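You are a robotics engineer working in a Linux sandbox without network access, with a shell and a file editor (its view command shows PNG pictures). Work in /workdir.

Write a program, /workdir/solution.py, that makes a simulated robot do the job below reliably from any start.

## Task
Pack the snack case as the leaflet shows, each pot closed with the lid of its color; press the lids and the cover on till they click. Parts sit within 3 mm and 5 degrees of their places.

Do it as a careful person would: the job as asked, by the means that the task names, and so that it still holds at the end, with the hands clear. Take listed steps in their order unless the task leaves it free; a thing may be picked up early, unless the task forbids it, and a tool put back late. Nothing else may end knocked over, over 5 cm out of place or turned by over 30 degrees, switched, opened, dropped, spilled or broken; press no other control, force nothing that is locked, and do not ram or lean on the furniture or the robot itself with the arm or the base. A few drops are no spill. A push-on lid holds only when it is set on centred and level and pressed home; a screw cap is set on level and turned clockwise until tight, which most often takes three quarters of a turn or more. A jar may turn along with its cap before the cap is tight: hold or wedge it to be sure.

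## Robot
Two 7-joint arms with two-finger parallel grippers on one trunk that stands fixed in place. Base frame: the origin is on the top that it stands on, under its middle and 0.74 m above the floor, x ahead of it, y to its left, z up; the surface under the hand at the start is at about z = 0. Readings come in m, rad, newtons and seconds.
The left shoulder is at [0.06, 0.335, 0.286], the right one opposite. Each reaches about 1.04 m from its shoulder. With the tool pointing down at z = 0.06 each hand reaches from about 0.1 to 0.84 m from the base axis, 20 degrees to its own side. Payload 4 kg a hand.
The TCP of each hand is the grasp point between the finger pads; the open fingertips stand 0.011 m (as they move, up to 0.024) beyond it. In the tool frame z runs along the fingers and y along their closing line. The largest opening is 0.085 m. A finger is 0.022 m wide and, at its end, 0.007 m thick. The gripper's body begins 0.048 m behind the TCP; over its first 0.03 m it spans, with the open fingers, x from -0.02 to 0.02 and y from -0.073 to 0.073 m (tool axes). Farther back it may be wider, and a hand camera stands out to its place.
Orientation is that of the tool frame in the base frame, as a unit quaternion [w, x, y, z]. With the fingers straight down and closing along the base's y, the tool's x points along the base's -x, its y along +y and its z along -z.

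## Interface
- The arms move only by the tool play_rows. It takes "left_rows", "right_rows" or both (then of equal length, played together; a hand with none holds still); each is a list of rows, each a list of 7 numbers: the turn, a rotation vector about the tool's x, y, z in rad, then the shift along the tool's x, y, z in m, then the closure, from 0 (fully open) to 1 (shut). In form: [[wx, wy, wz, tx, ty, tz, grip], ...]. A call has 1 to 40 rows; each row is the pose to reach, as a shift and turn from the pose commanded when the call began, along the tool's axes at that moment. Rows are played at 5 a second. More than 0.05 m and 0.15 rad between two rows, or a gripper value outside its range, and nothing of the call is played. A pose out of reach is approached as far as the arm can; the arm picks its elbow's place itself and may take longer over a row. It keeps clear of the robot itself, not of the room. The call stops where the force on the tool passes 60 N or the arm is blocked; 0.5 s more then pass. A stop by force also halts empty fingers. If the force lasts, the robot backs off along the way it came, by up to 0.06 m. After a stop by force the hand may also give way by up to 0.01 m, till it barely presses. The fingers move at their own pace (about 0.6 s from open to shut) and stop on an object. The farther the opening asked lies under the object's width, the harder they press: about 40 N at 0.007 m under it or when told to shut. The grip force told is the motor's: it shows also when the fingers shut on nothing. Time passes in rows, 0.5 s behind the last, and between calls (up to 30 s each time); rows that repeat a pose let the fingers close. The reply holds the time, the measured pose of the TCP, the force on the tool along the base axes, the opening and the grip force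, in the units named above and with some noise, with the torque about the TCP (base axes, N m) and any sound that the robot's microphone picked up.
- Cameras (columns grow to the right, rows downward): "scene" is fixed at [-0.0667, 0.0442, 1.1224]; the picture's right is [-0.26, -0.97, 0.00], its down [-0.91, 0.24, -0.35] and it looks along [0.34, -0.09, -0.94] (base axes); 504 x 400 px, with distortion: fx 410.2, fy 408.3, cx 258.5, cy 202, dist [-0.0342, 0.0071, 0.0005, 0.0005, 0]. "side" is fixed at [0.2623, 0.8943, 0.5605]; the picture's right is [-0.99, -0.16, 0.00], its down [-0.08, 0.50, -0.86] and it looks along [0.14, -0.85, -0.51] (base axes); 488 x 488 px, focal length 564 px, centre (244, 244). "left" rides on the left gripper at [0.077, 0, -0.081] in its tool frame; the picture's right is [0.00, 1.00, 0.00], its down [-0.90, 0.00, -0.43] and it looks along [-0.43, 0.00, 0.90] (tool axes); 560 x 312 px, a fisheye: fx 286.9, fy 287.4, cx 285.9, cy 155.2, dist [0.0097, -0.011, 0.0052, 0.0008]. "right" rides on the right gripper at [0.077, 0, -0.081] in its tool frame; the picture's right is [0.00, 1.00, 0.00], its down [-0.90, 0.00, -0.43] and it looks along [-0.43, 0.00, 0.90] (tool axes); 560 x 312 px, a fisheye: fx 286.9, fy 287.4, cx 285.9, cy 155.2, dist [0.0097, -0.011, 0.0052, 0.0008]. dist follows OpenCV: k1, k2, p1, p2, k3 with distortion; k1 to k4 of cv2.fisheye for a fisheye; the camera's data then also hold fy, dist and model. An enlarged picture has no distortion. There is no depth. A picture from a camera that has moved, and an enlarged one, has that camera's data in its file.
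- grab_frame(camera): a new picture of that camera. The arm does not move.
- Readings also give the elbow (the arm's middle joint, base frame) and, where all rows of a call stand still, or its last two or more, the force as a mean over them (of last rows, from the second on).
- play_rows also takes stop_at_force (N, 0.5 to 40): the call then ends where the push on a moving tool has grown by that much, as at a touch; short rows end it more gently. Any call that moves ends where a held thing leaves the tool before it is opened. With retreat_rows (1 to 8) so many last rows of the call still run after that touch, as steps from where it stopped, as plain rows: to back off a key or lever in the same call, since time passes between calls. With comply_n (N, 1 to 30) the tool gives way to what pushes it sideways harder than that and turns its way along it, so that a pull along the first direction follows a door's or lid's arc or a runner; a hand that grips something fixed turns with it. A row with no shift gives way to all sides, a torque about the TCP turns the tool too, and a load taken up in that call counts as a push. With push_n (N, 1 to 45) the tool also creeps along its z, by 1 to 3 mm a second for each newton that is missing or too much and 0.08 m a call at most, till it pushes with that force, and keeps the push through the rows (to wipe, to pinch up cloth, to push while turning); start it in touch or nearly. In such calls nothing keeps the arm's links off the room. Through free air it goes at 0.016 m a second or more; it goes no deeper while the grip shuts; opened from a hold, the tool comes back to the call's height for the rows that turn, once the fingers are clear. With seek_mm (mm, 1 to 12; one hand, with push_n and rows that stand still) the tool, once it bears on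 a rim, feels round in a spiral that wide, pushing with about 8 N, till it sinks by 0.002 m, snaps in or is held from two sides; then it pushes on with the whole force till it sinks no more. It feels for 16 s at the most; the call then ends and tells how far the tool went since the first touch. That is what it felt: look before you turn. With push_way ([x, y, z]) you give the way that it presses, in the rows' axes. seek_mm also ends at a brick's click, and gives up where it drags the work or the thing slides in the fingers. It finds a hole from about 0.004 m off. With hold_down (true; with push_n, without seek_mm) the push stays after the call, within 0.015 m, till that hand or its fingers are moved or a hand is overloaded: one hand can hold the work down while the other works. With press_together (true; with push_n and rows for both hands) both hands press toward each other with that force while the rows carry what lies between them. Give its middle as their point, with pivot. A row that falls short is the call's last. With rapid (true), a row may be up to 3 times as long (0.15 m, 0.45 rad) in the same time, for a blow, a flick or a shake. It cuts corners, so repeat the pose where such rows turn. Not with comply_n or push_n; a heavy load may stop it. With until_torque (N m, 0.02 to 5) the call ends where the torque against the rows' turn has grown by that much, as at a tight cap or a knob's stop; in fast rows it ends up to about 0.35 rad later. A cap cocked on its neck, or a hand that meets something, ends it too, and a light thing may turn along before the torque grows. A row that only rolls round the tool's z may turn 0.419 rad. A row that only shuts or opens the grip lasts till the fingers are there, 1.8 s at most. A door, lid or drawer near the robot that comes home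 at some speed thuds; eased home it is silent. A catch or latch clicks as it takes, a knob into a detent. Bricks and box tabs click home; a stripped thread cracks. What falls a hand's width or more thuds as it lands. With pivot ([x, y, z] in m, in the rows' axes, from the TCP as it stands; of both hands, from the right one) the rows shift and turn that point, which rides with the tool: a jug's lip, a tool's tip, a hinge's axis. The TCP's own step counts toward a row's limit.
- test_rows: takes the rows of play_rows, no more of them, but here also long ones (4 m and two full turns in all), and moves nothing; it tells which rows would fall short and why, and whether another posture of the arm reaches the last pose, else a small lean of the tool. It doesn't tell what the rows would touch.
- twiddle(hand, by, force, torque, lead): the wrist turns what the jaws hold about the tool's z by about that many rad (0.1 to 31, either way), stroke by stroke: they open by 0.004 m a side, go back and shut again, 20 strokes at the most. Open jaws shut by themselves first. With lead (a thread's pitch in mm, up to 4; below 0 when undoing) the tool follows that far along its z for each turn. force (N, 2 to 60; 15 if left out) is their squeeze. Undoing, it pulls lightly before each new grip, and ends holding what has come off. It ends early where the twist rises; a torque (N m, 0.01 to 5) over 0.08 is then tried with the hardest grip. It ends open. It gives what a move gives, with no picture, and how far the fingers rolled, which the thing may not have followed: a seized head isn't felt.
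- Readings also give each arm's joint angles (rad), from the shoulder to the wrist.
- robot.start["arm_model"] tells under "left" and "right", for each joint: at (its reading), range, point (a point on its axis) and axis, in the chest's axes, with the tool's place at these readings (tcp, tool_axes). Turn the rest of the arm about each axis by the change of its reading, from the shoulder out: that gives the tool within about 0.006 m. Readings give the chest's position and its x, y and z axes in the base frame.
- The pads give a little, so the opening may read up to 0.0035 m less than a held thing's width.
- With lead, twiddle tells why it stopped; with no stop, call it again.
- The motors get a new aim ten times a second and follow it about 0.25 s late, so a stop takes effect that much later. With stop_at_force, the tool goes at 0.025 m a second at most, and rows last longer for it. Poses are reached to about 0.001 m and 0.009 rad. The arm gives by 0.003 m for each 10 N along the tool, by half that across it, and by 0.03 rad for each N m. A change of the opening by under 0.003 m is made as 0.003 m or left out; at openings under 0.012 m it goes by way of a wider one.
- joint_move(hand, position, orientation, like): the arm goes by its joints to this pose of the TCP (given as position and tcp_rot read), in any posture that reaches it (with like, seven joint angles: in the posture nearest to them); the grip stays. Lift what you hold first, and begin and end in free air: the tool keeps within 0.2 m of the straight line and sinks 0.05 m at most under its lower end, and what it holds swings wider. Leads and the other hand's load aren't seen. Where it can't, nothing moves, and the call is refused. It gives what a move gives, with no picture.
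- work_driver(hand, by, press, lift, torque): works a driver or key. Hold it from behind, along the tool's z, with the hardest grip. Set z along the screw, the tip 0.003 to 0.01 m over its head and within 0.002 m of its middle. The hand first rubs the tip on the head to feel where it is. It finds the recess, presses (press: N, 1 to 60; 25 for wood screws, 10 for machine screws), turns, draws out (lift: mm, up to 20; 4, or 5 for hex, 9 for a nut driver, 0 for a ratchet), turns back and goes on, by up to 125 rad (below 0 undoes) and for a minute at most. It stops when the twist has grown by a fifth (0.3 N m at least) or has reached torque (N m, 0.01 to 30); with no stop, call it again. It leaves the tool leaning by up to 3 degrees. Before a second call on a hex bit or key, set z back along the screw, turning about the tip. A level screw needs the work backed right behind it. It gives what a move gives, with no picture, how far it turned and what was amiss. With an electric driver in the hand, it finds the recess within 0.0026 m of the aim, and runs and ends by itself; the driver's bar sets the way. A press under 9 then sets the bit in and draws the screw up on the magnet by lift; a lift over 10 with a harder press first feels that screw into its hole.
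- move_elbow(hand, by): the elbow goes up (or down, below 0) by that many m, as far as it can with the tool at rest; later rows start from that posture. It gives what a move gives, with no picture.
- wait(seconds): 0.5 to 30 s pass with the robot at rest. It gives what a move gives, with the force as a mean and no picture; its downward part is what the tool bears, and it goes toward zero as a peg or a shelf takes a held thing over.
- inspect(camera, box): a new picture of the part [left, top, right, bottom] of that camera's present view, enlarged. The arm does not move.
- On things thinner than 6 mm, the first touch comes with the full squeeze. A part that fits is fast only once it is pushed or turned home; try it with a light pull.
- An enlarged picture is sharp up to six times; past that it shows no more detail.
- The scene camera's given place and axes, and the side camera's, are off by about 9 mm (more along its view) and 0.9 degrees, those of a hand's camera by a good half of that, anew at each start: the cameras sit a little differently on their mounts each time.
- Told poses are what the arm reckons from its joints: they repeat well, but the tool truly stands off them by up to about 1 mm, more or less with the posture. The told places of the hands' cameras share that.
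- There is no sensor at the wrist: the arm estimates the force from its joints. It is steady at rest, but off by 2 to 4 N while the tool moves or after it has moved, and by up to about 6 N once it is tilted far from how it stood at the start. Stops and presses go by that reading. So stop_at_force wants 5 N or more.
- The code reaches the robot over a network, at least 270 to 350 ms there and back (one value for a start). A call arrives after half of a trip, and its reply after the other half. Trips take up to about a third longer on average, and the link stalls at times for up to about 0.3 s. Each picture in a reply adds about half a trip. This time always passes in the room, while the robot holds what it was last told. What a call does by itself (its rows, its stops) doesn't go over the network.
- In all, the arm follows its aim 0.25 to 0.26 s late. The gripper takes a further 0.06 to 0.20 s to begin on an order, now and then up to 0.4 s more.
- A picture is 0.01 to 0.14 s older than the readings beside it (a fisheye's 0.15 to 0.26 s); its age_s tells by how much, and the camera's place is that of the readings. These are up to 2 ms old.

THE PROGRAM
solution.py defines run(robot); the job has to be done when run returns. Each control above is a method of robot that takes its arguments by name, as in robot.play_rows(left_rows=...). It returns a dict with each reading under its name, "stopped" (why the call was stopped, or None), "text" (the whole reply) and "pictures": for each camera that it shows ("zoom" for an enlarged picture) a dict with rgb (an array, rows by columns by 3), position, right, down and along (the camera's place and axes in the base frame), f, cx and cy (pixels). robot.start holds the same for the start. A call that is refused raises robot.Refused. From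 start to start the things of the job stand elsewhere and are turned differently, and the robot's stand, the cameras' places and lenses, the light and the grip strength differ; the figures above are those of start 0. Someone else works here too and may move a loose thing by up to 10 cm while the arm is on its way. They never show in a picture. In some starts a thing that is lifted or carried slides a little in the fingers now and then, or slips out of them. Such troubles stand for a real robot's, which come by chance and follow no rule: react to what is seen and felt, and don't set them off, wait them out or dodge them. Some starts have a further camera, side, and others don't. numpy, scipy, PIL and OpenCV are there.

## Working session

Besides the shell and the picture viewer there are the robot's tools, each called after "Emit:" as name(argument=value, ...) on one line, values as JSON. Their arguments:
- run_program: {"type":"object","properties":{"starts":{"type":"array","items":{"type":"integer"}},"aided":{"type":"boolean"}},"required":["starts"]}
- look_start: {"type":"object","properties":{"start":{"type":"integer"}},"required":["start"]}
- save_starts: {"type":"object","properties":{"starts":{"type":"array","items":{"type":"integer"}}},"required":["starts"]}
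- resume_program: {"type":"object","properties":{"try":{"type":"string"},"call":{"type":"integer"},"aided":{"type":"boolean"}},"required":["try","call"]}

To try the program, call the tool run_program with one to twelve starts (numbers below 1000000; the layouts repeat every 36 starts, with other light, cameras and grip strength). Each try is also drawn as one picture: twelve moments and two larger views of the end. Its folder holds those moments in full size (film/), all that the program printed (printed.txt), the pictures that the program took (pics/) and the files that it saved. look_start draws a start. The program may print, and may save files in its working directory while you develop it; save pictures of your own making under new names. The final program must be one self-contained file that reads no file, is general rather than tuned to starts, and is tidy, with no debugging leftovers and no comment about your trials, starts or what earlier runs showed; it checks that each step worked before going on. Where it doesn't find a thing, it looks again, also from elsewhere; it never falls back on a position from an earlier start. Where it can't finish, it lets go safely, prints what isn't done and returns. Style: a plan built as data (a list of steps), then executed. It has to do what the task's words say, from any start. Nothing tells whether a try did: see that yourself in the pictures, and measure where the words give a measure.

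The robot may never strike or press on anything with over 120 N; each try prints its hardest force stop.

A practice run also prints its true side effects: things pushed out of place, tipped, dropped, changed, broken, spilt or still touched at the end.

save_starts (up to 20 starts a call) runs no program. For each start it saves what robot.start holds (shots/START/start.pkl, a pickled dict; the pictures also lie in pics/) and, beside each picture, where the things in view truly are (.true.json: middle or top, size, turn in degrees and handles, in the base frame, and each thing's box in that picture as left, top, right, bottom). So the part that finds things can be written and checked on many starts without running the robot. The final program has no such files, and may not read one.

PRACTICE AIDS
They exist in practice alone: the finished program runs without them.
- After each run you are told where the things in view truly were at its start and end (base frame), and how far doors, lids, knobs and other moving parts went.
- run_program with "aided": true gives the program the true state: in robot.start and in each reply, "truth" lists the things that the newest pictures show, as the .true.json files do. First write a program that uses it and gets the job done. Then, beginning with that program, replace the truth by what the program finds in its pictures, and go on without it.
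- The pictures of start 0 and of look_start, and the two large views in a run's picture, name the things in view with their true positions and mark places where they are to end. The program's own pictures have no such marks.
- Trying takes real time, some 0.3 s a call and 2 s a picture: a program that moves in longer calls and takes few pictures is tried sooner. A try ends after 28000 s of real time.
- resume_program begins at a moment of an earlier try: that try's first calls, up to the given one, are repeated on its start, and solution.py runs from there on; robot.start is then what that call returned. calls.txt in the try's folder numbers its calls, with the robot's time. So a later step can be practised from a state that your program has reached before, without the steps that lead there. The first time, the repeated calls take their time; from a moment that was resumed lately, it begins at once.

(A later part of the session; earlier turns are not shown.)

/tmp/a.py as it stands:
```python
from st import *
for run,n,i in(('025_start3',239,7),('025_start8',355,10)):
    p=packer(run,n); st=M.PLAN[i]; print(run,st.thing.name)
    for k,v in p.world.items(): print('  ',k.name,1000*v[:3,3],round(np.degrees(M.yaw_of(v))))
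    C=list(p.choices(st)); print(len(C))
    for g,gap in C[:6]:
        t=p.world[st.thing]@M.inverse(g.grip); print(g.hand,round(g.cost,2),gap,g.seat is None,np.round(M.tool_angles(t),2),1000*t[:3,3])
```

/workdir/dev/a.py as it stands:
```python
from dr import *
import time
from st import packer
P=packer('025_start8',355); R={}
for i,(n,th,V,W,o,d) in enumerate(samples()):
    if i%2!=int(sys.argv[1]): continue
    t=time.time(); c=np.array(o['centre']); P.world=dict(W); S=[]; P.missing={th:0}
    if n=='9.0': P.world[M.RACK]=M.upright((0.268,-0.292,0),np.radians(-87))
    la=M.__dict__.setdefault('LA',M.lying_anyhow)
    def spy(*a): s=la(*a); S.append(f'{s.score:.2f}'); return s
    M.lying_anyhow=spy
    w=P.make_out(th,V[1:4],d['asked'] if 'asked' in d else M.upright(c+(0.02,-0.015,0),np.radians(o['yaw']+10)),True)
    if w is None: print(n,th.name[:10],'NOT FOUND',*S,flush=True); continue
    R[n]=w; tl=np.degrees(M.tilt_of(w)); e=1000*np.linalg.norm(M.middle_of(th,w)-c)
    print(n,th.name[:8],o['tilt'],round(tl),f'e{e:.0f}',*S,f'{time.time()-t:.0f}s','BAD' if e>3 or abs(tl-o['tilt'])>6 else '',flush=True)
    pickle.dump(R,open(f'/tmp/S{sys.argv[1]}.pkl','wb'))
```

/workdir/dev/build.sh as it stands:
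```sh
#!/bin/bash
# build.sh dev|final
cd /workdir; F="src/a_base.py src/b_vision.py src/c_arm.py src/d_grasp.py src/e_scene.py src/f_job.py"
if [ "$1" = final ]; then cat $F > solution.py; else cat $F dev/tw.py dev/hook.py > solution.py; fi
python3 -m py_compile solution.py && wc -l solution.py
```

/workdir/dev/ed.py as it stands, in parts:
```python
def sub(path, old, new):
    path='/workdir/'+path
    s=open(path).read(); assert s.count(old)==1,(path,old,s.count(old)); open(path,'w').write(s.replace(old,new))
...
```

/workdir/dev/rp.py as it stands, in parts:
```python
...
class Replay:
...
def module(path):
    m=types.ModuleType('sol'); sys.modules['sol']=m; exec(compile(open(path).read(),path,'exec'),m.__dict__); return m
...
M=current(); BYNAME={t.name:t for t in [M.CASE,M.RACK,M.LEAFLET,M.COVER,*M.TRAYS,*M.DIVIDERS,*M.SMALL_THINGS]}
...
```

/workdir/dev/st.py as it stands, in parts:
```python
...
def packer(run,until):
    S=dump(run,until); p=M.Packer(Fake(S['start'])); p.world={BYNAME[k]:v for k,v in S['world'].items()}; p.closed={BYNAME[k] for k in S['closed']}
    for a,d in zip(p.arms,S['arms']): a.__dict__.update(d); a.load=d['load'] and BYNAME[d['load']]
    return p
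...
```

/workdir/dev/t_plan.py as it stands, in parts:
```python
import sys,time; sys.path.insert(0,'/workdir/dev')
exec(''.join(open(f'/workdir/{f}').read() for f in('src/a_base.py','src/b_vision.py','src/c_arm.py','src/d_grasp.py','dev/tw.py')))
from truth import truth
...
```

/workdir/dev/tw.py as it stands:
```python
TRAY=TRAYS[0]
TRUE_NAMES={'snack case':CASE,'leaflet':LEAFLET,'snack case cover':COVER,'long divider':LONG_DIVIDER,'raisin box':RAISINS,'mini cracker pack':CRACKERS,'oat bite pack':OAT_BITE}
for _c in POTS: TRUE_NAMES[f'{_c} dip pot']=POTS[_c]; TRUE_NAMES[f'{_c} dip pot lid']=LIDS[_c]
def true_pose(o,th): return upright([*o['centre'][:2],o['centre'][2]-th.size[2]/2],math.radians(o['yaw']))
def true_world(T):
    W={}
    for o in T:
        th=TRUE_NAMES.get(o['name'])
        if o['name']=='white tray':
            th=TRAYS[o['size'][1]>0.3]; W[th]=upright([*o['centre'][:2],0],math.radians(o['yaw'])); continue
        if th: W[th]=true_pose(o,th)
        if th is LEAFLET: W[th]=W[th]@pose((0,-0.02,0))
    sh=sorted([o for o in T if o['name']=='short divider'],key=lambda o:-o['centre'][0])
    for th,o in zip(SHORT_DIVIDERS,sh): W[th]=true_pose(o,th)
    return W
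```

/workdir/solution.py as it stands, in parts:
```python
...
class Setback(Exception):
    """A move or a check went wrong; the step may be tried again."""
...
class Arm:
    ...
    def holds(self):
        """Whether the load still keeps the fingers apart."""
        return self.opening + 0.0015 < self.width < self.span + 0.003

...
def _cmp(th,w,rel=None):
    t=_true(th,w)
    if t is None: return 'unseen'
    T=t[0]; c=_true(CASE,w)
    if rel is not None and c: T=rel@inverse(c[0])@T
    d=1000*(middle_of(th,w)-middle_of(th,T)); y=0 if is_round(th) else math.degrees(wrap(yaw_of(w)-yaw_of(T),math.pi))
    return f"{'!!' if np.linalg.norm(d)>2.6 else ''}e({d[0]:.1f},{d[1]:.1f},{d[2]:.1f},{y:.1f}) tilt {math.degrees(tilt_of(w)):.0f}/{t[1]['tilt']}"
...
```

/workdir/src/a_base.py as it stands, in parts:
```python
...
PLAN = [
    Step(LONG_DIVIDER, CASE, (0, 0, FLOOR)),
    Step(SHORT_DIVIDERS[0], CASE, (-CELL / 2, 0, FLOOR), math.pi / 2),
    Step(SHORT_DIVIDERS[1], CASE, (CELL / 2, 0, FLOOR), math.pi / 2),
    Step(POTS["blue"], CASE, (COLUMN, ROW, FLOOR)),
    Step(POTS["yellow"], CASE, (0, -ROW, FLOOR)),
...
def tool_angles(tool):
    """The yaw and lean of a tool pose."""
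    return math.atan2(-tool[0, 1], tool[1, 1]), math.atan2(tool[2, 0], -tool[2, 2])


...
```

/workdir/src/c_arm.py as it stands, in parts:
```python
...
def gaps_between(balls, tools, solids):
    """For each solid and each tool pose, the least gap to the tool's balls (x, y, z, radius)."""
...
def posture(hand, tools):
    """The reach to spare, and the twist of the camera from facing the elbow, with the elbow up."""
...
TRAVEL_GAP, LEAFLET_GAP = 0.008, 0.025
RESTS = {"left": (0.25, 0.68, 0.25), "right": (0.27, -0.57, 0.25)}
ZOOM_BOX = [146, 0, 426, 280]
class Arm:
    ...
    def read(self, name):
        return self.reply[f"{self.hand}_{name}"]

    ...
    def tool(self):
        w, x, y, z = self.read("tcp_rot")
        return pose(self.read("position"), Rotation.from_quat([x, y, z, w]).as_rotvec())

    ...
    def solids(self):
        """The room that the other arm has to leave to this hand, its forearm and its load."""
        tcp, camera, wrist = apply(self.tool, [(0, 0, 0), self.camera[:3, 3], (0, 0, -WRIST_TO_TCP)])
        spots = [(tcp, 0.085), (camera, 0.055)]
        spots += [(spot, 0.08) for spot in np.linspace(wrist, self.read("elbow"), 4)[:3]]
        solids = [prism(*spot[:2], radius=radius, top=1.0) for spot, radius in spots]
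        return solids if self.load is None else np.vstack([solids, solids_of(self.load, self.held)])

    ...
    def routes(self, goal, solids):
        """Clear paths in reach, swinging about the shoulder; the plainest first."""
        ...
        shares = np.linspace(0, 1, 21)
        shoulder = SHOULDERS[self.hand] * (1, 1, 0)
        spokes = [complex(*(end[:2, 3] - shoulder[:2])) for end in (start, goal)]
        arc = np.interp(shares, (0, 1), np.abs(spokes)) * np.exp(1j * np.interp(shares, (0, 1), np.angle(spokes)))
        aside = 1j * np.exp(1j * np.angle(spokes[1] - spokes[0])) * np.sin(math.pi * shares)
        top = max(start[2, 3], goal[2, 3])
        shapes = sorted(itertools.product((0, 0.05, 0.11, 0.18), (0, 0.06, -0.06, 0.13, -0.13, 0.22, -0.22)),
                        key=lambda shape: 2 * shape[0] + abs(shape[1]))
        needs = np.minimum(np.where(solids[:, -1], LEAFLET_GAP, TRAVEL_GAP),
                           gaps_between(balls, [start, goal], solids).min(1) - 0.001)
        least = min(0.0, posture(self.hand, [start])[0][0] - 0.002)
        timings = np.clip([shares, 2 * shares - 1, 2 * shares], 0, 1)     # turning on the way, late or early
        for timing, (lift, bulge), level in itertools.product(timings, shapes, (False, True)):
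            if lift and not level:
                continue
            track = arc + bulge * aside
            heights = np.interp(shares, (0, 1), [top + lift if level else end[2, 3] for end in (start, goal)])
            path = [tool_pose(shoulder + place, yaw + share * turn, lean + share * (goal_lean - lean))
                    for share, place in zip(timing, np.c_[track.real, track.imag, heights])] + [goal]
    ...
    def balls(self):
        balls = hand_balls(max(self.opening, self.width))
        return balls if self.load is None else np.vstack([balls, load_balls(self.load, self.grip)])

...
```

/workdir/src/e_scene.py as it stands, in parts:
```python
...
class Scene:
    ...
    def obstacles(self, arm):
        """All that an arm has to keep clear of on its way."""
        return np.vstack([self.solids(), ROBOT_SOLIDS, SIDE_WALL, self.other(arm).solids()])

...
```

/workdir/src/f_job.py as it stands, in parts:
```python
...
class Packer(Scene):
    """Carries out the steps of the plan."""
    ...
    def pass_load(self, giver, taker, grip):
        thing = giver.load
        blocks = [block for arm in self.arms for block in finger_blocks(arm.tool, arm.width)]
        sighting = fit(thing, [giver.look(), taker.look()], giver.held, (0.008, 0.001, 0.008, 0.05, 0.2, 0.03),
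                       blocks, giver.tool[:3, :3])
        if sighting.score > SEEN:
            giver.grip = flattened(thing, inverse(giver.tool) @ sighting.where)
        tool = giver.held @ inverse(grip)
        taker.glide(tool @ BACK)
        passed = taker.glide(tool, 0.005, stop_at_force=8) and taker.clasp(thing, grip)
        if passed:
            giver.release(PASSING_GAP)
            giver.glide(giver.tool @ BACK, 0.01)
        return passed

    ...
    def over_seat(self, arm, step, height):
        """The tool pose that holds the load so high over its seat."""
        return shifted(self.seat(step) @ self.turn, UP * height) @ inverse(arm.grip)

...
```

```bash
cd /workdir; cat src/b_vision.py
```

```text
# ---------------------------------------------------------------------------------
# Pictures
# ---------------------------------------------------------------------------------

# hue and its half range in degrees, least saturation
COLOURS = {"teal": (176, 20, 0.20), "orange": (27, 12, 0.50), "red": (0, 14, 0.30),
           "yellow": (51, 11, 0.36), "blue": (215, 17, 0.20), "purple": (285, 30, 0.18),
           "brown": (23, 9, 0.42), "green": (100, 36, 0.12)}
WHITE_LEVEL = 0.72


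def ramp(values, edge, width):
    """Rises from 0 to 1 around an edge."""
    return np.clip((values - edge) / width + 0.5, 0, 1)


def likeness(rgb, colour):
    """How much each pixel of a white-balanced picture is of a colour, from 0 to 1."""
    hue, saturation, value = np.moveaxis(cv2.cvtColor(rgb, cv2.COLOR_RGB2HSV), -1, 0)
    if colour == "white":
        return ramp(-saturation, -0.13, 0.06) * ramp(value, 0.42, 0.15)
    middle, half_range, least = COLOURS[colour]
    return (ramp(-np.abs(wrap(hue - middle, 360)), -half_range, half_range / 2)
            * ramp(saturation, least, 0.12) * ramp(value, 0.11, 0.06))


def white_balance(pictures):
    """The gains that make the pale, bright things in a camera's pictures white."""
    pixels = np.vstack([picture["rgb"][::3, ::3].reshape(-1, 3) for picture in pictures]) / 255
    paleness = pixels.min(1) / np.maximum(pixels.max(1), 1e-3)
    bright = pixels.min(1) > np.quantile(pixels.min(1), 0.8)
    return WHITE_LEVEL / np.median(pixels[bright & (paleness >= np.median(paleness[bright]))], axis=0)


def camera_pose(picture):
    axes = np.transpose([picture[key] for key in ("right", "down", "along", "position")])
    return np.vstack([axes, [0, 0, 0, 1]])


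class View:
    """A hand camera's picture, with the blocks (pose, half sizes) that stood in its sight."""

    def __init__(self, picture, mount, gains, blocks):
        self.camera = camera_pose(picture) @ mount
        self.focal = np.array([picture["f"], picture.get("fy", picture["f"])])
        self.centre = np.array([picture["cx"], picture["cy"]]) - 0.5
        self.fisheye = picture["dist"] if picture.get("model") == "fisheye" else None
        self.rgb = np.float32(np.minimum(picture["rgb"] * gains / 255, 1))
        self.blocks = blocks

    @property
    def eye(self):
        return self.camera[:3, 3]

    def project(self, points):
        rays = (points - self.eye) @ self.camera[:3, :3]
        if self.fisheye is None:
            return rays[..., :2] / np.maximum(rays[..., 2:], 1e-6) * self.focal + self.centre
        angle = np.minimum(np.arctan2(np.linalg.norm(rays[..., :2], axis=-1), rays[..., 2]), 1.4)
        radius = angle * np.polyval([*self.fisheye[::-1], 1], angle ** 2)
        return unit(rays[..., :2]) * radius[..., None] * self.focal + self.centre

    def colours(self, points):
        """The colours at which a grid of points is seen."""
        return cv2.remap(self.rgb, np.float32(self.project(points)), None, cv2.INTER_LINEAR,
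                         borderMode=cv2.BORDER_REPLICATE)

    def sees(self, points, blocks=()):
        """Which points lie in the picture with no block before them."""
        pixels = self.project(points)
        seen = np.all((pixels > 4) & (pixels < np.array(self.rgb.shape[1::-1]) - 5), axis=-1)
        seen[seen] = in_sight(self.eye, points[seen], [*self.blocks, *blocks])
        return seen

    def share_of(self, thing, where, blocks):
        """How much of a thing's outline is in sight."""
        seen = self.sees(outline(thing, where, self.eye)[0], blocks)
        return seen.sum() / max(len(seen), 1)


def in_sight(eye, points, blocks):
    """Which points have no block between them and the eye."""
    clear = np.ones(len(points), bool)
    for where, half in blocks:
        start = (eye - where[:3, 3]) @ where[:3, :3]
        rays = (points - eye) @ where[:3, :3] + 1e-12
        sides = np.array([(-half - start) / rays, (half - start) / rays])
        enter, leave = sides.min(0).max(-1), sides.max(0).min(-1)
        clear &= (enter > leave) | (leave < 0) | (enter > 0.985)
    return clear


def finger_blocks(tool, opening):
    """The fingers and their links."""
    inner, tip = opening / 2, tip_reach(opening)
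    links = [((inner + 0.007, tip), (inner + 0.007, tip - 0.04), 0.012, 0.0075),
             ((inner + 0.006, tip - 0.038), (0.075, -0.076), 0.013, 0.009),
             ((inner + 0.007, tip - 0.04), (0.014, -0.08), 0.019, 0.007)]
    blocks = []
    for (start, end, half_x, half_y), side in itertools.product(links, (-1, 1)):
        start, end = (np.array([0, side * y, z]) for y, z in (start, end))
        where = pose((start + end) / 2, (-math.atan2(*(end - start)[1:]), 0, 0))
        blocks.append((tool @ where, np.array([half_x, half_y, np.linalg.norm(end - start) / 2])))
    return blocks


def body_blocks(tool):
    """A hand's body and its camera."""
    return [(tool @ pose((0, 0, -0.19)), np.array([0.045, 0.045, 0.14])),
            (tool @ pose((0.07, 0, -0.12)), np.array([0.035, 0.05, 0.05]))]


def parts_of(thing):
    """The boxes that a thing is made of: the middle and the half sizes of each."""
    half_x, half_y, half_z = np.array(thing.size) / 2
    if thing.kind in ("case", "tray"):
        wall = WALL / 2 if thing.kind == "case" else WALL
        return [part for side in (-1, 1) for part in (
            ((0, side * (half_y - wall), half_z), (half_x, wall, half_z)),
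            ((side * (half_x - wall), 0, half_z), (wall, half_y, half_z)))]
    if thing is RACK:
        return [((side * (half_x - 0.01), 0, half_z), (0.01, half_y, half_z)) for side in (-1, 1)]
    if thing is COVER:
        return [((0, 0, 2 * half_z - HANDLE[2] / 2), np.array(HANDLE) / 2)]
    return [((0, 0, half_z), (half_x, half_y, half_z))]


def blocks_of(thing, where):
    """What hides other things; the cover is clear but for its handle."""
    if thing.kind == "leaflet":
        return [(where @ pose((0, 0, thing.size[2] / 2), (math.atan2(*thing.size[:0:-1]), 0, 0)),
                 np.array([thing.size[0], math.hypot(*thing.size[1:]), 0.004]) / 2)]
    if is_round(thing):
        half = np.array(thing.size) / 2 * (0.93, 0.4, 1)
        return [(where @ upright((0, 0, half[2]), turn), half) for turn in np.arange(4) * math.pi / 4]
    return [(where @ pose(middle), np.array(half)) for middle, half in parts_of(thing)]


# ---------------------------------------------------------------------------------
# Outlines
# ---------------------------------------------------------------------------------

# Round things by their sections (radius, height), and the inner edges of their rims.
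SECTIONS = {"pot": [(0, 0), (0.019, 0), (0.0211, 0.036), (0, 0.036)],
            "lid": [(0, 0), (0.0245, 0), (0.0246, 0.0101), (0.0232, 0.011), (0, 0.011)]}
INNER_RIMS = {"pot": (0.0194, 0.036, 1), "lid": (0.0215, 0, -1)}
CASE_CORNER = 0.008
GRAZING = 0.3   # glossy faces seen at a flatter angle mirror what lies behind them


def is_round(thing):
    return thing.kind in SECTIONS


def box_edges(where, half, rounding, margin=0.0):
    """Points along a box's edges, each with its tangent and the normals of its two faces."""
    for axis, *signs in itertools.product(range(3), (-1, 1), (-1, 1)):
        tangent, *normals = np.roll(np.eye(3), -axis, axis=0) * np.array([1, *signs])[:, None]
        span = half[axis] - 2 * rounding - margin
        count = int(np.clip(span / 0.001, 1, 30 + 60 * span))
        for share in (2 * np.arange(count) + 1) / count - 1:
            point = sum(normals) * (half - rounding) + share * span * tangent
            yield [apply(where, [point])[0], *(np.array([tangent, *normals]) @ where[:3, :3].T)]


@functools.lru_cache(maxsize=None)
def edges_of(thing):
    """Points on a thing's edges, their tangents, and the normals of the faces that meet there."""
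    half = np.array(thing.size) / 2
    edges = []
    if is_round(thing):
        section = np.array([(radius, 0, height) for radius, height in SECTIONS[thing.kind]])
        normals = unit(np.cross((0, 1, 0), np.diff(section, axis=0)))
        radius, height, facing = INNER_RIMS[thing.kind]
        corners = [*zip(section[1:-1], normals[:-1], normals[1:]), ((radius, 0, height), facing * UP, facing * UP)]
        for (point, one, other), turn in itertools.product(corners, np.arange(48) * math.pi / 24):
            edges.append(apply(upright((0, 0, 0), turn), [point, (0, 1, 0), one, other]))
    elif thing.kind == "case":
        rim = [(point, tangent, one + other - UP) for point, tangent, one, other
               in box_edges(pose(UP * half[2]), half, thing.rounding, CASE_CORNER) if (one + other)[2] > 0]
        edges = [[point, tangent, UP, out] for point, tangent, out in rim]
        edges += [[point - out * (WALL - 2 * thing.rounding), tangent, UP, -out] for point, tangent, out in rim]
    elif thing.kind == "tray":
        edges = list(box_edges(pose(UP * half[2]), half, thing.rounding))
    else:
        edges = list(box_edges(*blocks_of(thing, np.eye(4))[0], thing.rounding))
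    return np.swapaxes(edges, 0, 1)


def outline(thing, where, eye):
    """The edge points that face the eye, their tangents and outward ways, which of them are on
    the contour, and on which side a top face lies (1 outward, -1 inward, 0 on neither)."""
    points, *ways = edges_of(thing)
    points = apply(where, points)
    tangents, one, other = np.array(ways) @ where[:3, :3].T
    rays = unit(points - eye)
    facing = np.array([-np.sum(normals * rays, axis=1) for normals in (one, other)])
    contour = facing.min(0) < 0
    outward = unit(np.cross(tangents, rays))
    outward *= np.where(np.sum(outward * (one + other), axis=1) < 0, -1, 1)[:, None]
    points = points + thing.rounding * np.where(contour[:, None], outward, unit(one + other))
    shown = (facing.max(0) > GRAZING) & (np.abs(np.sum(tangents * rays, axis=1)) < 0.95)
    if thing is CASE:   # its rim is a smooth bead without creases
        shown &= contour
    top = np.maximum(one[:, 2], other[:, 2]) > 0.9
    top_side = top * np.sign(-np.sum(outward * np.where(one[:, 2:] > other[:, 2:], other, one), axis=1))
    return [table[shown] for table in (points, tangents, outward, contour, top_side)]


@dataclass
class Trace:
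    """The edges that pictures show across the points of an outline."""
    points: np.ndarray
    outward: np.ndarray
    pixel: np.ndarray       # the size of a pixel at each point
    offsets: np.ndarray     # of the likeliest edges, for each point
    weights: np.ndarray

    def slopes(self, pivot):
        """How far each point moves outward for a shift and a turn about the pivot."""
        return np.c_[self.outward, np.cross(self.points - pivot, self.outward)]

    def match(self, moves, width):
        """The offset of the edge that suits each point once it has moved, and how well."""
        widths = np.maximum(width, self.pixel)[:, None]
        suits = self.weights * np.exp(-0.5 * ((self.offsets - moves[:, None]) / widths) ** 2)
        best = suits.argmax(1)[:, None]
        return np.take_along_axis(self.offsets, best, 1)[:, 0], suits.max(1)

    def certainty(self, suits, width):
        """The weights of matches; neighbours share their errors, so each counts for little."""
        return 0.2 * suits / (0.0002 ** 2 + (self.pixel / 2) ** 2 + (width / 4) ** 2)


def trace(view, thing, where, reach, blocks=()):
    """Look for edges within `reach` of a thing's outline."""
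    tables = outline(thing, where, view.eye)
    seen = view.sees(tables[0], blocks)
    if seen.sum() < 6:
        return None
    points, tangents, outward, contour, top_side = (table[seen] for table in tables)
    pixel = np.linalg.norm(points - view.eye, axis=1) / view.focal[0]
    step = np.maximum(pixel, reach / 30)
    count = math.ceil(reach / np.median(step)) + 5
    offsets = step[:, None] * np.arange(-count, count + 1)
    lines = points[:, None] + offsets[..., None] * outward[:, None]
    rgb = sum(view.colours(lines + (tap * pixel[:, None] * tangents)[:, None]) for tap in (-1.5, 0, 1.5)) / 3
    lab = cv2.cvtColor(rgb, cv2.COLOR_RGB2Lab)
    contrast = np.linalg.norm(lab[:, 2:] - lab[:, :-2], axis=-1)
    before, middle, after = contrast[:, 1:-3], contrast[:, 2:-2], contrast[:, 3:-1]
    peak = (middle > before) & (middle >= after)
    offsets = offsets[:, 3:-3] + step[:, None] * (after - before) / np.maximum(2 * (2 * middle - before - after), 1e-6)
    own = likeness(rgb, thing.colour)
    inside, outside = np.maximum(own[:, :-6], own[:, 1:-5]), np.minimum(own[:, 5:-1], own[:, 6:])
    if thing.kind == "pack":
        kinship = np.where(contour[:, None], 0.7 - 0.5 * outside, 0.4)
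    else:
        kinship = 0.35 + contour[:, None] * (0.65 * inside * (1 - outside) - 0.25 * outside * (1 - inside))
    if thing.kind in ("case", "divider"):   # their narrow tops catch the light
        lighter = np.tanh((lab[:, 4:-2, 0] - lab[:, 2:-4, 0]) / 3) * top_side[:, None]
        kinship = np.maximum(kinship + 0.25 * lighter * (1 - inside * (1 - outside)), 0.05)
    weights = peak * kinship * middle ** 2 / (middle ** 2 + 5.0 ** 2)
    best = np.argsort(-weights, axis=1)[:, :6]
    return Trace(points, outward, pixel, *(np.take_along_axis(table, best, 1) for table in (offsets, weights)))


def joined(traces):
    traces = [vars(one).values() for one in traces if one is not None]
    return Trace(*map(np.concatenate, zip(*traces))) if traces else None


# ---------------------------------------------------------------------------------
# Fitting
# ---------------------------------------------------------------------------------

VIEW_DRIFT = 0.0007     # views from different postures disagree by about this much


@dataclass
class Sighting:
    where: np.ndarray
    score: float    # the share of the outline that the pictures bear out
    points: int     # of the outline that were in sight


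def middle_of(thing, where):
    return apply(where, [UP * thing.size[2] / 2])[0]


def best_on_grid(edges, slopes, reach):
    """The amounts (-1 to 1) of the free motions that bring most points onto an edge."""
    step = max(reach / 9, 0.0008)
    counts = np.minimum(np.abs(slopes).max(0) / step, 9).round().astype(int)
    moves = np.arange(-40, 41) * step / 2
    table = np.array([edges.match(np.full(len(slopes), move), step * 0.8)[1] for move in moves])
    best = np.zeros(len(counts))
    for varied in [range(4)] if len(counts) < 5 else [range(3), range(3, 6), range(3)]:
        grid = np.array(list(itertools.product(*[
            np.arange(-count, count + 1) / max(count, 1) if index in varied else [best[index]]
            for index, count in enumerate(counts)])))
        places = np.clip(np.rint(grid @ slopes.T / step * 2).astype(int) + 40, 0, 80)
        scores = table[places, np.arange(len(slopes))].mean(1)
        best = grid[np.argmax(scores - 0.015 * np.sum(grid ** 2, axis=1))]
    return best


def fit(thing, views, guess, spread, blocks=(), axes=np.eye(3), riders=()):
< truncated lines 308-320 >
...= 0 else np.zeros_like(amounts)
        drifts = linalg.block_diag(*[one.outward @ view.camera[:3, :2] for one, view in zip(traces, views) if one])
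        slopes = np.c_[slopes, drifts * VIEW_DRIFT * (len(views) > 1)]
        change, before = (np.pad(values, (0, drifts.shape[1])) for values in (change, amounts))
        for width in np.array([1.0, 0.8, 0.6, 0.5]) * max(reach / 6, 0.0008):
            offsets, suits = edges.match(slopes @ change, width)
            weighted = slopes.T * edges.certainty(suits, width)
            change = np.linalg.solve(weighted @ slopes + np.eye(len(change)), weighted @ offsets - before)
        amounts = amounts + change[:len(amounts)]
        motion = motions @ amounts
        where = pose(pivot + motion[:3], motion[3:]) @ shifted(guess, -pivot)
    suits = edges.match(slopes @ change, 0.0006)[1]
    thirds = np.digitize(apply(inverse(where), edges.points)[:, 0] / thing.size[0], (-1 / 6, 1 / 6))
    weakest = min([suits[thirds == third].mean() for third in range(3) if np.sum(thirds == third) > 12] + [1])
    return Sighting(where, (suits.mean() + min(weakest, suits.mean())) / 2, len(suits))


def refit(thing, view, guess, spread, blocks, axes=np.eye(3), riders=()):
    """Fit a thing close to where it is expected, unless a pose farther off suits clearly better."""
    near = fit(thing, [view], guess, np.array(spread) * min(1, 0.0025 / max(spread[:3])), blocks, axes, riders)
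    far = fit(thing, [view], guess, spread, blocks, axes, riders)
    if thing.kind == "pack" and print_match(thing, [view], far.where) < print_match(thing, [view], near.where) - 0.15:
        return near
    return far if far.score > near.score + 0.04 else near


def calibrate(views, case):
    """How a camera really sits on its hand, from its views of the case; the views are put right."""
    told = [view.camera for view in views]
    spread = np.array([0.02, 0.02, 0.1] + [0.005] * 3 + [0.01] * 3)
    amounts, where = np.zeros(9), case
    for width in (0.008, 0.006, 0.004, 0.003, 0.002, 0.0015, 0.001, 0.0007, 0.0007):
        normal, side = np.diag(spread ** -2.0), -amounts / spread ** 2
        for view in views:
            edges = trace(view, CASE, where, 3 * width)
            if edges is not None:
                offsets, suits = edges.match(np.zeros(len(edges.points)), width)
                slopes = np.c_[edges.slopes(where[:3, 3])[:, [0, 1, 5]],
                               -edges.slopes(view.eye) @ np.kron(np.eye(2), view.camera[:3, :3])]
                weighted = slopes.T * edges.certainty(suits ** 2, width)
                normal, side = normal + weighted @ slopes, side + weighted @ offsets
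        amounts = amounts + np.linalg.solve(normal, side)
        where = shifted(case @ upright((0, 0, 0), amounts[2]), (*amounts[:2], 0))
        mount = pose(amounts[3:6], amounts[6:])
        for view, camera in zip(views, told):
            view.camera = camera @ mount
    return mount, where


# ---------------------------------------------------------------------------------
# Finding
# ---------------------------------------------------------------------------------

POST_BLOCKS = [(pose((-0.008, 0, 0.093)), np.array([0.086, 0.024, 0.013])),
               (pose((0, 0, 0.025)), np.array([0.04, 0.04, 0.025]))]
MAP_STEP = 0.005
MAP = np.stack(np.meshgrid(np.arange(-0.2, 0.75, MAP_STEP), np.arange(-0.8, 0.8, MAP_STEP), [0.0]), -1)[:, :, 0]


def outside(thing, where, points):
    """How far points lie outside a thing's footprint; below 0 within it."""
    level = upright(where[:3, 3], yaw_of(where))
    return (np.abs(apply(inverse(level), points)[..., :2]) - np.array(thing.size[:2]) / 2).max(-1)


def floor_at(world, point):
    """The height of the table or the tray under a point."""
    return TRAY_FLOOR * any(outside(tray, world[tray], [point])[0] < 0 for tray in TRAYS if tray in world)


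def resting_heights(thing, world, point):
    """The heights at which a thing may stand at a point."""
    if thing.kind in ("case", "tray"):
        return [0.0]
    if outside(CASE, world[CASE], [point])[0] < 0:
        return {"lid": [FLOOR, FLOOR + LID_SEAT + LOOSE], "cover": [COVER_SEAT + LOOSE]}.get(thing.kind, [FLOOR])
    return [RACK_FLOOR if thing.kind == "divider" else floor_at(world, point)]


def blocks_in(world, *but):
    return POST_BLOCKS + [block for thing, where in world.items() if thing not in but and thing.kind != "tray"
                          for block in blocks_of(thing, where)]


def colour_map(thing, views, world, lift):
    """For each place so high over the table, how well the views agree that it has a thing's colour."""
    points = MAP + UP * (lift + {"cover": 0.028, "tray": 0.008}.get(thing.kind, 0.7 * thing.size[2] + 0.003))
    blocks = blocks_in(world, thing)
    votes, sight = np.zeros(MAP.shape[:2]), np.full(MAP.shape[:2], 1e-6)
    for view in views:
        weight = view.sees(points, blocks) / np.sum((points - view.eye) ** 2, axis=-1)
        votes += weight * likeness(view.colours(points), thing.colour)
        sight += weight
    for other, where in world.items():
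        if thing is COVER and other is CASE:
            votes[outside(other, where, MAP) < 0.06] = 0
        elif other.kind == "divider" and thing.colour in ("brown", "orange"):
            votes[outside(other, where, MAP) < (0.025 if where[2, 3] > FLOOR + 0.001 else 0.004)] = 0
        elif other is RACK and thing.kind == "divider":
            continue
        elif other.kind not in ("case", "cover", "pot") and (other.kind == "tray") == (thing.kind == "tray"):
            votes[outside(other, where, MAP) < 0.008] = 0
    return votes / sight


def colour_spots(thing, views, world, area, lift=0.0):
    """Sightings within an area of the map where a patch of colour has the thing's shape, the best first."""
    share = colour_map(thing, views, world, lift)
    half = np.maximum(HANDLE[:2] if thing.kind == "cover" else thing.size[:2], 0.012) / 2
    span = math.ceil((np.linalg.norm(half) + 0.015) / MAP_STEP)
    cells = np.stack(np.meshgrid(*[np.arange(-span, span + 1) * MAP_STEP] * 2, [0.0]), -1)[:, :, 0]
    count = 1 if thing.kind in (*SECTIONS, "pack") else round(half[0] / 0.002)
    yaws = np.arange(count) * math.pi / count - math.pi
    matches = []
    for yaw in yaws:
        beyond = (np.abs(apply(upright((0, 0, 0), -yaw), cells)[..., :2]) - half).max(-1)
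        within = ramp(-beyond, 0, MAP_STEP)
        around = (beyond > MAP_STEP) & (beyond < 3 * MAP_STEP)
        matches.append(cv2.filter2D(share, -1, within / within.sum() - 0.5 * around / around.sum(),
                                    borderType=cv2.BORDER_CONSTANT))
    best, turned = np.max(matches, axis=0) * area, yaws[np.argmax(matches, axis=0)]
    peaks = (best == ndimage.maximum_filter(best, 7)) & (best > 0.02)
    order = np.argsort(-best[peaks])[:6 if thing.kind == "pack" else 3]
    return [Sighting(upright(spot + UP * lift, yaw), match, 0)
            for spot, yaw, match in zip(MAP[peaks][order], turned[peaks][order], best[peaks][order])]


def print_match(pack, views, where):
    """How well the lightness of a pack's top follows its print, from -1 to 1: a band along -y, the name, a plain head."""
    rows = np.linspace(-0.44, 0.44, 23)
    pattern = np.interp(rows, (-0.29, -0.21, -0.12, 0.0, 0.12), (1.4, -0.6, 0.7, 0.7, -1.0))
    pattern = (pattern - pattern.mean()) / pattern.std() * (-1 if pack is CRACKERS else 1)
    points = apply(where, np.stack(np.meshgrid(np.linspace(-0.36, 0.36, 12), rows, [1.0]), -1)[:, :, 0] * pack.size)
    patches = [cv2.cvtColor(view.colours(points), cv2.COLOR_RGB2Lab)[..., 0] for view in views
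               if view.sees(points).mean() > 0.7 and unit(view.eye - where[:3, 3]) @ where[:3, 2] > GRAZING]
    return max([np.mean(pattern * patch.mean(1)) / math.hypot(patch.std(), 8.0) for patch in patches] or [0])


def read_print(pack, views, sighting):
    """Turn a pack's pose to suit its print; without its print it scores nothing."""
    ways = [sighting.where @ upright((0, 0, 0), turn) for turn in (0, math.pi)]
    matches = [print_match(pack, views, where) for where in ways]
    return Sighting(ways[np.argmax(matches)], sighting.score * ramp(max(matches), 0.4, 0.4), sighting.points)


def candidates(thing, views, world, area=True):
    """Upright poses in which the views might show a thing, the best first."""
    blocks = blocks_in(world, thing)
    turns = np.arange(6) * math.pi / 6 if thing.kind == "pack" else [0.0]
    turn_spread = 0 if is_round(thing) else 0.3 if thing.kind in ("pack", "cover") else 0.06
    found = []
    for spot in colour_spots(thing, views, world, area):
        place = spot.where[:3, 3]
        for height, turn in itertools.product(resting_heights(thing, world, place), turns):
            guess = spot.where @ upright(UP * height, turn)
            near = sorted((view for view in views if view.share_of(thing, guess, blocks) > 0.3),
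                          key=lambda view: np.linalg.norm(view.eye - place))[:4]
            sighting = fit(thing, near, guess, (0.02, 0.02, 0, 0, 0, turn_spread), blocks)
            if near and thing.kind not in ("case", "tray"):
                sighting.score *= ramp(max(view.share_of(thing, sighting.where, blocks) for view in near), 0.65, 0.3)
            found.append(read_print(thing, near, sighting) if thing.kind == "pack" else sighting)
    return sorted(found, key=lambda sighting: -sighting.score)


# ---------------------------------------------------------------------------------
# Things that may have fallen over
# ---------------------------------------------------------------------------------

UNSEEN_PRINT = 0.62     # a face that matches a pack's print less well is not its top


def corners_of(thing, where):
    return apply(where, np.array(list(itertools.product((-0.5, 0.5), (-0.5, 0.5), (0, 1)))) * thing.size)


def attitudes(thing, yaw):
    """Turns that come near to each way in which a thing may lie, but for half turns that keep its shape."""
    faces, yaws, (roll, pitch) = np.diag((1, 1, 0)) * math.pi / 2, np.arange(6) * math.pi / 6, (0.52, 0.52)
    if thing.kind == "divider":
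        faces, yaws, pitch = faces[::2], [0], 0.15
    elif thing.kind == "cover":
        faces, roll, pitch = faces[2:], 0.25, 0.25
    slants = [(0, 0, 0), (roll, 0, 0), (-roll, 0, 0), (0, pitch, 0), (0, -pitch, 0)]
    found = []
    for slant, face, turn in itertools.product(slants, faces, yaws):
        attitude = upright((0, 0, 0), yaw + turn) @ pose(turn=slant) @ pose(turn=face)
        if not (is_round(thing) and any(abs(attitude[:3, 2] @ other[:3, 2]) > 0.97 for other in found)):
            found.append(attitude)
    return found + [attitude @ pose(turn=(math.pi, 0, 0)) for attitude in found if thing.kind == "pot"]


def fit_freely(thing, views, guess, shift, blocks):
    """Fit a thing's outline with all its shifts and turns."""
    turn = min(18 * shift, 0.25)
    swing = turn * min(1, 0.065 / (HANDLE if thing is COVER else thing.size)[0])
    return fit(thing, views, guess, (shift, shift, shift, turn, swing, swing), blocks, guess[:3, :3])


def rim_match(thing, views, where, blocks):
    """How well the inner rim of a pot or a lid shows."""
    edges = joined(trace(view, thing, where, 0.002, blocks) for view in views)
    if edges is None:
        return 0.0
    on_rim = np.isclose(np.linalg.norm(apply(inverse(where), edges.points)[:, :2], axis=1), INNER_RIMS[thing.kind][0])
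    return edges.match(np.zeros(len(on_rim)), 0.0006)[1][on_rim].sum() / max(on_rim.sum(), 10)


def notch_contrast(divider, view, where):
    """How clearly the notches show: in the long divider's upper edge, in a short one's lower edge."""
    places, heights = ((-CELL / 2, CELL / 2), (0.027, 0.038)) if divider is LONG_DIVIDER else ((0,), (0.004, 0.015))
    face = math.copysign(divider.size[1] / 2, apply(inverse(where), [view.eye])[0, 1])
    lines = apply(where, [[(x + aside, face, z) for aside in np.linspace(-0.006, 0.006, 13)]
                          for x in places for z in np.linspace(*heights, 5)])
    lab = cv2.cvtColor(view.colours(lines), cv2.COLOR_RGB2Lab).mean(0)
    return np.linalg.norm(lab - np.median(lab, axis=0), axis=1).max() * view.sees(lines).mean()


def right_way_round(thing, views, sighting, blocks):
    """Of a sighting and its half turns, the one that the rim, the print or the notches bear out."""
    def evidence(way):
        if is_round(thing):
            return way.score + 0.8 * rim_match(thing, views, way.where, blocks)
        if thing.kind == "pack":
            return print_match(thing, views, way.where) or UNSEEN_PRINT
        return sum(notch_contrast(thing, view, way.where) for view in views) * (1 + 2 * (way.where[2, 2] > 0.9))

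    half_turns = math.pi * np.eye(3)[:{"pack": 3, "cover": 0}.get(thing.kind, 1)]
    ways = [Sighting(turned(sighting.where, turn, UP * thing.size[2] / 2), 0, 0) for turn in half_turns]
    for shift in (0.004, 0.002) if is_round(thing) else (0.001,):
        ways = [fit_freely(thing, views, way.where, shift, blocks) for way in ways]
    return max(sighting, *ways, key=evidence) if ways else sighting


def levelled(thing, views, where, world):
    """The pose set upright, and down on what it stands on, if it is nearly so or has nothing to lean on."""
    solids = np.vstack([solids_of(other, place) for other, place in world.items() if other is not thing])
    if tilt_of(where) > (0.3 if clearance(load_balls(thing, where), [np.eye(4)], solids)[0] > 0.003 else 0.1):
        return where
    x, y, z = middle_of(thing, where) - UP * thing.size[2] / 2
    height = min(resting_heights(thing, world, (x, y, 0)), key=lambda height: abs(height - z))
    where = upright((x, y, height if abs(height - z) < 0.004 else z), yaw_of(where))
    return fit(thing, views, where, (0.002, 0.002, 0, 0, 0, 0.02), blocks_in(world, thing)).where


def lying_anyhow(thing, views, world, spots, heights, hints=()):
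    """The best sighting of a thing that lies in any way near one of the spots, its lowest point at one of the heights."""
    def worth(sighting):
        return sighting.score * min(1, sighting.points / 160)

    blocks, found = blocks_in(world, thing), list(hints)
    for spot, height in itertools.product(spots, heights):
        for attitude in attitudes(thing, yaw_of(spot)):
            corners = corners_of(thing, attitude)
            guess = shifted(attitude, (*(spot[:2, 3] - corners.mean(0)[:2]), height - corners[:, 2].min()))
            found.append(fit_freely(thing, views, guess, 0.014, blocks))
    for count, shift in ((16, 0.008), (8, 0.004), (4, 0.002)):
        found = sorted(found, key=worth)[-count:]
        found += [fit_freely(thing, views, sighting.where, shift, blocks) for sighting in found]
    best = right_way_round(thing, views, max(found, key=worth), blocks)
    where = levelled(thing, views, best.where, world)
    return Sighting(where, worth(best) + 0.03 * is_upright(where), best.points)
```

```bash
cd /workdir/dev; cat rp.py | head -60; cat > e.py <<'E'
from st import *
p=packer('027_start1',175); arm=p.arms[0]
goal=p.over_seat(arm,M.PLAN[2],0.089); S=p.obstacles(arm)
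np.set_printoptions(suppress=True,precision=3)
print(arm.tool[:3,3],M.tool_angles(arm.tool),arm.twist,goal[:3,3],M.tool_angles(goal),M.posture('left',[arm.tool,goal]))
g=M.gaps_between(arm.balls(),[arm.tool,goal],S)
for s,x in zip(S,g):
    if x.min()<0.03: print(s,x)
print(p.arms[1].tool[:3,3],p.arms[1].read('elbow'),arm.read('elbow'))
for name,SS in (('all',S),('no forearm',S[:-3]),('no other',S[:-5]),('none',S[:1])):
    print(name,len(list(arm.routes(goal,SS))))
E
OMP_NUM_THREADS=1 python3 e.py
```

```text
"""Replay a recorded try: replay(run, until, hook, live=False)"""
import sys,glob,os,pickle,json,io,contextlib,types,cv2,numpy as np
sys.path.insert(0,'/workdir/dev'); from mont import mont
np.set_printoptions(suppress=True,precision=1,linewidth=200)
class Stop(BaseException): pass
class Replay:
    class Refused(Exception): pass
    def __init__(s,run,until):
        s.d=glob.glob(f'/workdir/runs/{run}')[0]; s.L=pickle.load(open(s.d+'/rec.pkl','rb')); s.i=0; s.until=until; s.start=s.L[0][2]
        s.files=sorted([f for f in glob.glob(s.d+'/pics/*.png') if not os.path.basename(f).startswith('000')],key=lambda f:int(os.path.basename(f).split('_')[0])); s.k=0
    def __getattr__(s,name):
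        def call(**k):
            s.i+=1
            if s.i>s.until or s.i>=len(s.L): raise Stop
            n,_,r=s.L[s.i]
            if n!=name: print('DIVERGED at',s.i,n,name,file=sys.stderr); raise Stop
            if isinstance(r,str): raise s.Refused(r)
            if r.get('pictures'):
                r=dict(r,pictures={c:dict(p,rgb=cv2.imread(s.files[s.k])[...,::-1].copy()) for c,p in r['pictures'].items()}); s.k+=1
            return r
        return call
def module(path):
    m=types.ModuleType('sol'); sys.modules['sol']=m; exec(compile(open(path).read(),path,'exec'),m.__dict__); return m
def current():
    m=types.ModuleType('cur'); sys.modules['cur']=m
    exec(''.join(open(f).read() for f in sorted(glob.glob('/workdir/src/*.py')))+open('/workdir/dev/tw.py').read(),m.__dict__); return m
def fits(run,until=10**9):
    """All fits of a try, with plain data: cached."""
    d=glob.glob(f'/workdir/runs/{run}')[0]; c=d+'/fits.pkl'
    if os.path.exists(c): return pickle.load(open(c,'rb'))
    R=Replay(run,until); m=module(R.d+'/solution.py'); F=[]
    init=m.View.__init__
    def vinit(self,picture,mount,gains,blocks): init(self,picture,mount,gains,blocks); self.src=dict(file=R.files[[i for i,f in enumerate(KEYS) if f is picture['rgb']][0]],pic={k:v for k,v in picture.items() if k!='rgb'},gains=gains,blocks=blocks)
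    KEYS=[]; pic=m.Arm.picture
    def apic(self,*a,**k): p=pic(self,*a,**k); KEYS.append(p['rgb']); return p
    m.View.__init__=vinit; m.Arm.picture=apic
    def hook(s,thing,views,guess,spread,blocks=(),axes=np.eye(3),riders=()):
        F.append(dict(n=R.i,by='/'.join(sys._getframe(j).f_code.co_name for j in range(2,7)),thing=thing.name,views=[dict(v.src,camera=v.camera.copy()) for v in views],guess=guess,spread=spread,blocks=list(blocks),axes=axes,riders=[(t.name,p) for t,p in riders],where=s.where,score=s.score,points=s.points,truth=m.REC.T))
    m.FITHOOK=hook
    try:
        with contextlib.redirect_stdout(io.StringIO()): m.run(R)
    except Stop: pass
    pickle.dump(F,open(c,'wb')); return F
M=current(); BYNAME={t.name:t for t in [M.CASE,M.RACK,M.LEAFLET,M.COVER,*M.TRAYS,*M.DIVIDERS,*M.SMALL_THINGS]}
def view(v):
    V=M.View(dict(v['pic'],rgb=cv2.imread(v['file'])[...,::-1]),np.eye(4),v['gains'],v['blocks']); V.camera=v['camera']; return V
def refit(f,**k):
    a=dict(guess=f['guess'],spread=f['spread'],blocks=f['blocks'],axes=f['axes'],riders=[(BYNAME[n],p) for n,p in f['riders']]); a.update(k)
    return M.fit(BYNAME[f['thing']],[view(v) for v in f['views']],**a)
def draw(fs,sc=2,crop=None,wheres=None):
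    V=view(fs[0]['views'][0]); im=cv2.resize((V.rgb[...,::-1]*255).astype(np.uint8),None,fx=sc,fy=sc,interpolation=cv2.INTER_CUBIC)
    for j,f in enumerate(fs):
        V=view(f['views'][0]); w0=wheres[j] if wheres else f['where']
        for th,w in [(BYNAME[f['thing']],w0)]+[(BYNAME[n],w0@p) for n,p in f['riders']]:
            P,t,o,c,_=M.outline(th,w,V.eye); seen=V.sees(P,f['blocks'])
            for uv,s,k in zip((V.project(P)+0.5)*sc-0.5,seen,c):
                if np.abs(uv).max()<3000 and s: cv2.circle(im,(int(uv[0]*16),int(uv[1]*16)),12,(0,255,0) if k else (255,0,255),-1,cv2.LINE_AA,4)
    if crop: im=im[crop[1]*sc:crop[3]*sc,crop[0]*sc:crop[2]*sc].copy()
    cv2.putText(im,f"{fs[0]['n']} "+' '.join(f"{f['score']:.2f}" for f in fs),(4,14),0,0.5,(0,0,255),1); return im
def true(f,th=None):
[ 0.217 -0.378  0.14 ] (1.5662012597757078, 0.1741592906261369) 2.889952590574795 [ 0.335 -0.138  0.139] (3.095151473907479, 0.17453292519943261) (array([0.032, 0.165]), array([2.89 , 4.341]))
[ 0.06  -0.335  0.     0.     0.     0.068  0.35   0.   ] [0.024 0.188]
[ 0.269 -0.57   0.     0.     0.     0.085  1.     0.   ] [0.015 0.282]
[ 0.268 -0.57   0.     0.     0.     0.08   1.     0.   ] [0.019 0.287]
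[ 0.237 -0.479  0.     0.     0.     0.08   1.     0.   ] [-0.063  0.203]
[ 0.207 -0.389  0.     0.     0.     0.08   1.     0.   ] [-0.09   0.124]
[ 0.269 -0.57   0.251] [0.1761, -0.298, 0.689] [0.263, -0.0151, 0.417]
all 0
no forearm 27
no other 31
none 49
```

```bash
cd /workdir/dev; cat ed.py; python3 - <<'E'
from ed import *
sub('src/c_arm.py','''        needs = np.minimum(np.where(solids[:, -1], LEAFLET_GAP, TRAVEL_GAP),
                           gaps_between(balls, [start, goal], solids).min(1) - 0.001)
''','''        at_ends = gaps_between(balls, [start, goal], solids).min(1) - 0.001
        at_ends[solids[:, 6] == TALL] -= 0.5 * np.maximum(-at_ends[solids[:, 6] == TALL], 0)
        needs = np.minimum(np.where(solids[:, 7], LEAFLET_GAP, TRAVEL_GAP), at_ends)
''')
sub('src/c_arm.py','radius=radius, top=1.0)','radius=radius, top=TALL)')
sub('src/c_arm.py','''RESTS = {''','''TALL = 1.0           # the other arm is kept off as columns this high; a hand may be under its forearm
RESTS = {''')
E
OMP_NUM_THREADS=1 python3 e.py | tail -4; cat /tmp/a0.txt /tmp/a1.txt
```

```text
def sub(path, old, new):
    path='/workdir/'+path
    s=open(path).read(); assert s.count(old)==1,(path,old,s.count(old)); open(path,'w').write(s.replace(old,new))
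def between(path, a, b, new):
    path='/workdir/'+path
    s=open(path).read(); assert s.count(a)==1,(a,s.count(a)); i=s.index(a); j=s.index(b,i+1) if b else len(s); open(path,'w').write(s[:i]+new+s[j:])
all 27
no forearm 27
no other 31
none 49
0.0 blue pot 0 0 e0 0.39 1s 
0.2 red pot 180 177 e1 0.56 1s 
0.4 red lid 153 151 e1 0.30 0.39 0.39 29s 
0.1 yellow pot NOT FOUND 0.20 0.29 0.20 0.30
0.3 yellow l 165 164 e0 0.44 0.46 0.44 0.44 0.46 34s 
```

```bash
sleep 570; cat /tmp/a0.txt /tmp/a1.txt | wc -l
```

```text
58
```

```bash
sleep 100; pgrep -af a.py; cat /tmp/a0.txt /tmp/a1.txt | sort -n | cut -c1-80
```

```text
0.0 blue pot 0 0 e0 0.39 1s 
0.1 yellow pot NOT FOUND 0.20 0.29 0.20 0.30
0.2 red pot 180 177 e1 0.56 1s 
0.3 yellow l 165 164 e0 0.44 0.46 0.44 0.44 0.46 34s 
0.4 red lid 153 151 e1 0.30 0.39 0.39 29s 
0.5 oat bite 22 148 e1 0.30 0.39 0.28 0.29 0.38 90s BAD
0.6 cracker  18 18 e0 0.18 0.23 0.42 0.25 0.42 103s 
0.7 raisin b 0 0 e0 0.52 1s 
0.8 cover 18 16 e1 0.18 0.56 4s 
1.1 first sh 0 0 e1 0.57 1s 
1.3 first sh 1 0 e1 0.59 1s 
2.0 raisin b 0 0 e0 0.51 1s 
2.1 raisin b 0 0 e1 0.41 1s 
2.2 raisin b 0 0 e2 0.38 1s 
2.3 raisin b 0 0 e6 0.32 0.31 0.34 33s BAD
2.4 raisin b 0 0 e1 0.37 1s 
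2.5 raisin b 0 0 e1 0.32 0.31 0.31 32s 
2.6 raisin b 0 0 e2 0.40 2s 
3.0 yellow l 8 8 e2 0.07 0.39 0.11 0.11 0.40 37s 
3.1 yellow l 0 0 e1 0.45 1s 
4.0 blue pot 87 86 e1 0.19 0.51 3s 
4.1 red pot 180 177 e1 0.61 1s 
4.2 blue lid 180 179 e1 0.43 0.44 0.42 31s 
4.4 red lid 180 179 e0 0.41 0.42 0.41 28s 
4.5 oat bite 14 10 e4 0.41 0.41 0.41 29s BAD
4.6 cracker  169 171 e1 0.12 0.20 0.21 0.36 47s 
4.7 raisin box NOT FOUND 0.21 0.30 0.31
4.8 cover 14 14 e1 0.18 0.62 4s 
6.0 yellow l 0 0 e1 0.43 1s 
7.0 blue pot 0 0 e1 0.45 1s 
7.1 yellow p 87 86 e0 0.20 0.47 3s 
7.10 first sh 90 90 e0 0.21 0.65 2s 
7.11 second s 92 90 e1 0.29 0.65 3s 
7.12 cover 5 0 e2 0.10 0.12 0.12 0.11 0.58 35s 
7.2 red pot 180 178 e1 0.60 1s 
7.3 blue lid 180 179 e1 0.43 0.43 0.43 36s 
7.4 yellow l 180 180 e1 0.43 0.44 0.43 0.43 0.44 35s 
7.5 red lid 180 179 e1 0.40 0.41 0.40 33s 
7.7 cracker  163 165 e1 0.46 0.45 0.22 0.28 0.45 78s 
7.8 raisin b 10 10 e1 0.51 1s 
7.9 long div 97 98 e1 0.34 0.62 3s 
8.0 second s 0 0 e1 0.74 1s 
11.0 blue pot 180 177 e0 0.59 1s 
11.1 red pot 0 0 e0 0.46 1s 
11.3 yellow l 161 162 e1 0.44 0.44 0.44 0.44 0.45 18s 
11.4 red lid 168 167 e1 0.42 0.45 0.44 12s 
11.5 oat bite 90 93 e3 0.28 0.41 0.42 28s 
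11.6 cracker  90 89 e1 0.31 0.41 0.31 0.31 0.41 103s 
11.7 cover 5 7 e2 0.58 1s 
12.0 blue pot 19 18 e1 0.42 0.42 0.44 53s 
12.1 yellow p 89 89 e1 0.28 0.45 0.45 37s 
12.2 red pot 87 88 e2 0.25 0.55 3s 
12.3 blue lid 180 179 e1 0.43 0.44 0.44 12s 
12.4 yellow l 0 0 e1 0.42 1s 
12.5 raisin b 90 90 e1 0.24 0.49 5s 
12.6 long div 85 84 e1 0.24 0.67 3s 
12.7 first sh 90 91 e0 0.16 0.68 3s 
12.8 second s 89 89 e1 0.20 0.64 2s 
12.9 cover 3 6 e1 0.17 0.35 0.31 0.52 27s 
17.1 red lid 0 0 e1 0.43 1s 
32.0 red pot 0 0 e0 0.47 1s 
34.0 blue pot 0 0 e0 0.48 1s 
```

```bash
cd /workdir/dev; python3 - <<'E'
from ed import *
sub('src/f_job.py','''        thing = giver.load
        blocks = [block''','''        thing = giver.load
        if not giver.holds():
            raise Setback("it has slipped out")
        blocks = [block''')
E
./build.sh dev; cat > e.py <<'E'
from rp import *
for run in sys.argv[1:]:
    R=Replay(run,200); m=module('/workdir/solution.py'); out=io.StringIO()
    class Done(BaseException): pass
    P=[]
    def stop(self,step): P.append(self); raise Done
    m.Packer.carry_out=stop
    try:
        with contextlib.redirect_stdout(out): m.run(R)
    except (Stop,Done): pass
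    print(run,R.i); print('\n'.join(l[:100] for l in out.getvalue().split('\n') if 'spot' in l or '!!' in l))
    if P:
        for th,w in P[0].world.items():
            m.REC.T=R.start.get('truth',[])
            if th is not m.RACK:
                c=m._cmp(th,w)
                if '!!' in c: print(th.name,c)
E
(OMP_NUM_THREADS=1 python3 e.py 027_start9 027_start10 > /tmp/e0.txt 2>&1 &  OMP_NUM_THREADS=1 python3 e.py 027_start25 > /tmp/e1.txt 2>&1; wait); cat /tmp/e0.txt /tmp/e1.txt
```

```text
2172 solution.py
027_start9 51
  [12] spot snack case [0.3 0.  0. ] ca51/206 ca9/156
!! ERROR Traceback (most recent call last):
    if not self.spot(thing, views):
  File "/workdir/solution.py", line 1466, in spot
027_start10 51
  [12] spot snack case [ 0.4 -0.1  0. ] ca47/140 ca44/184
!! ERROR Traceback (most recent call last):
    if not self.spot(thing, views):
  File "/workdir/solution.py", line 1466, in spot
027_start25 51
  [12] spot snack case [ 0.4 -0.1  0. ] ca45/140 ca37/181
!! ERROR Traceback (most recent call last):
    if not self.spot(thing, views):
  File "/workdir/solution.py", line 1466, in spot
```

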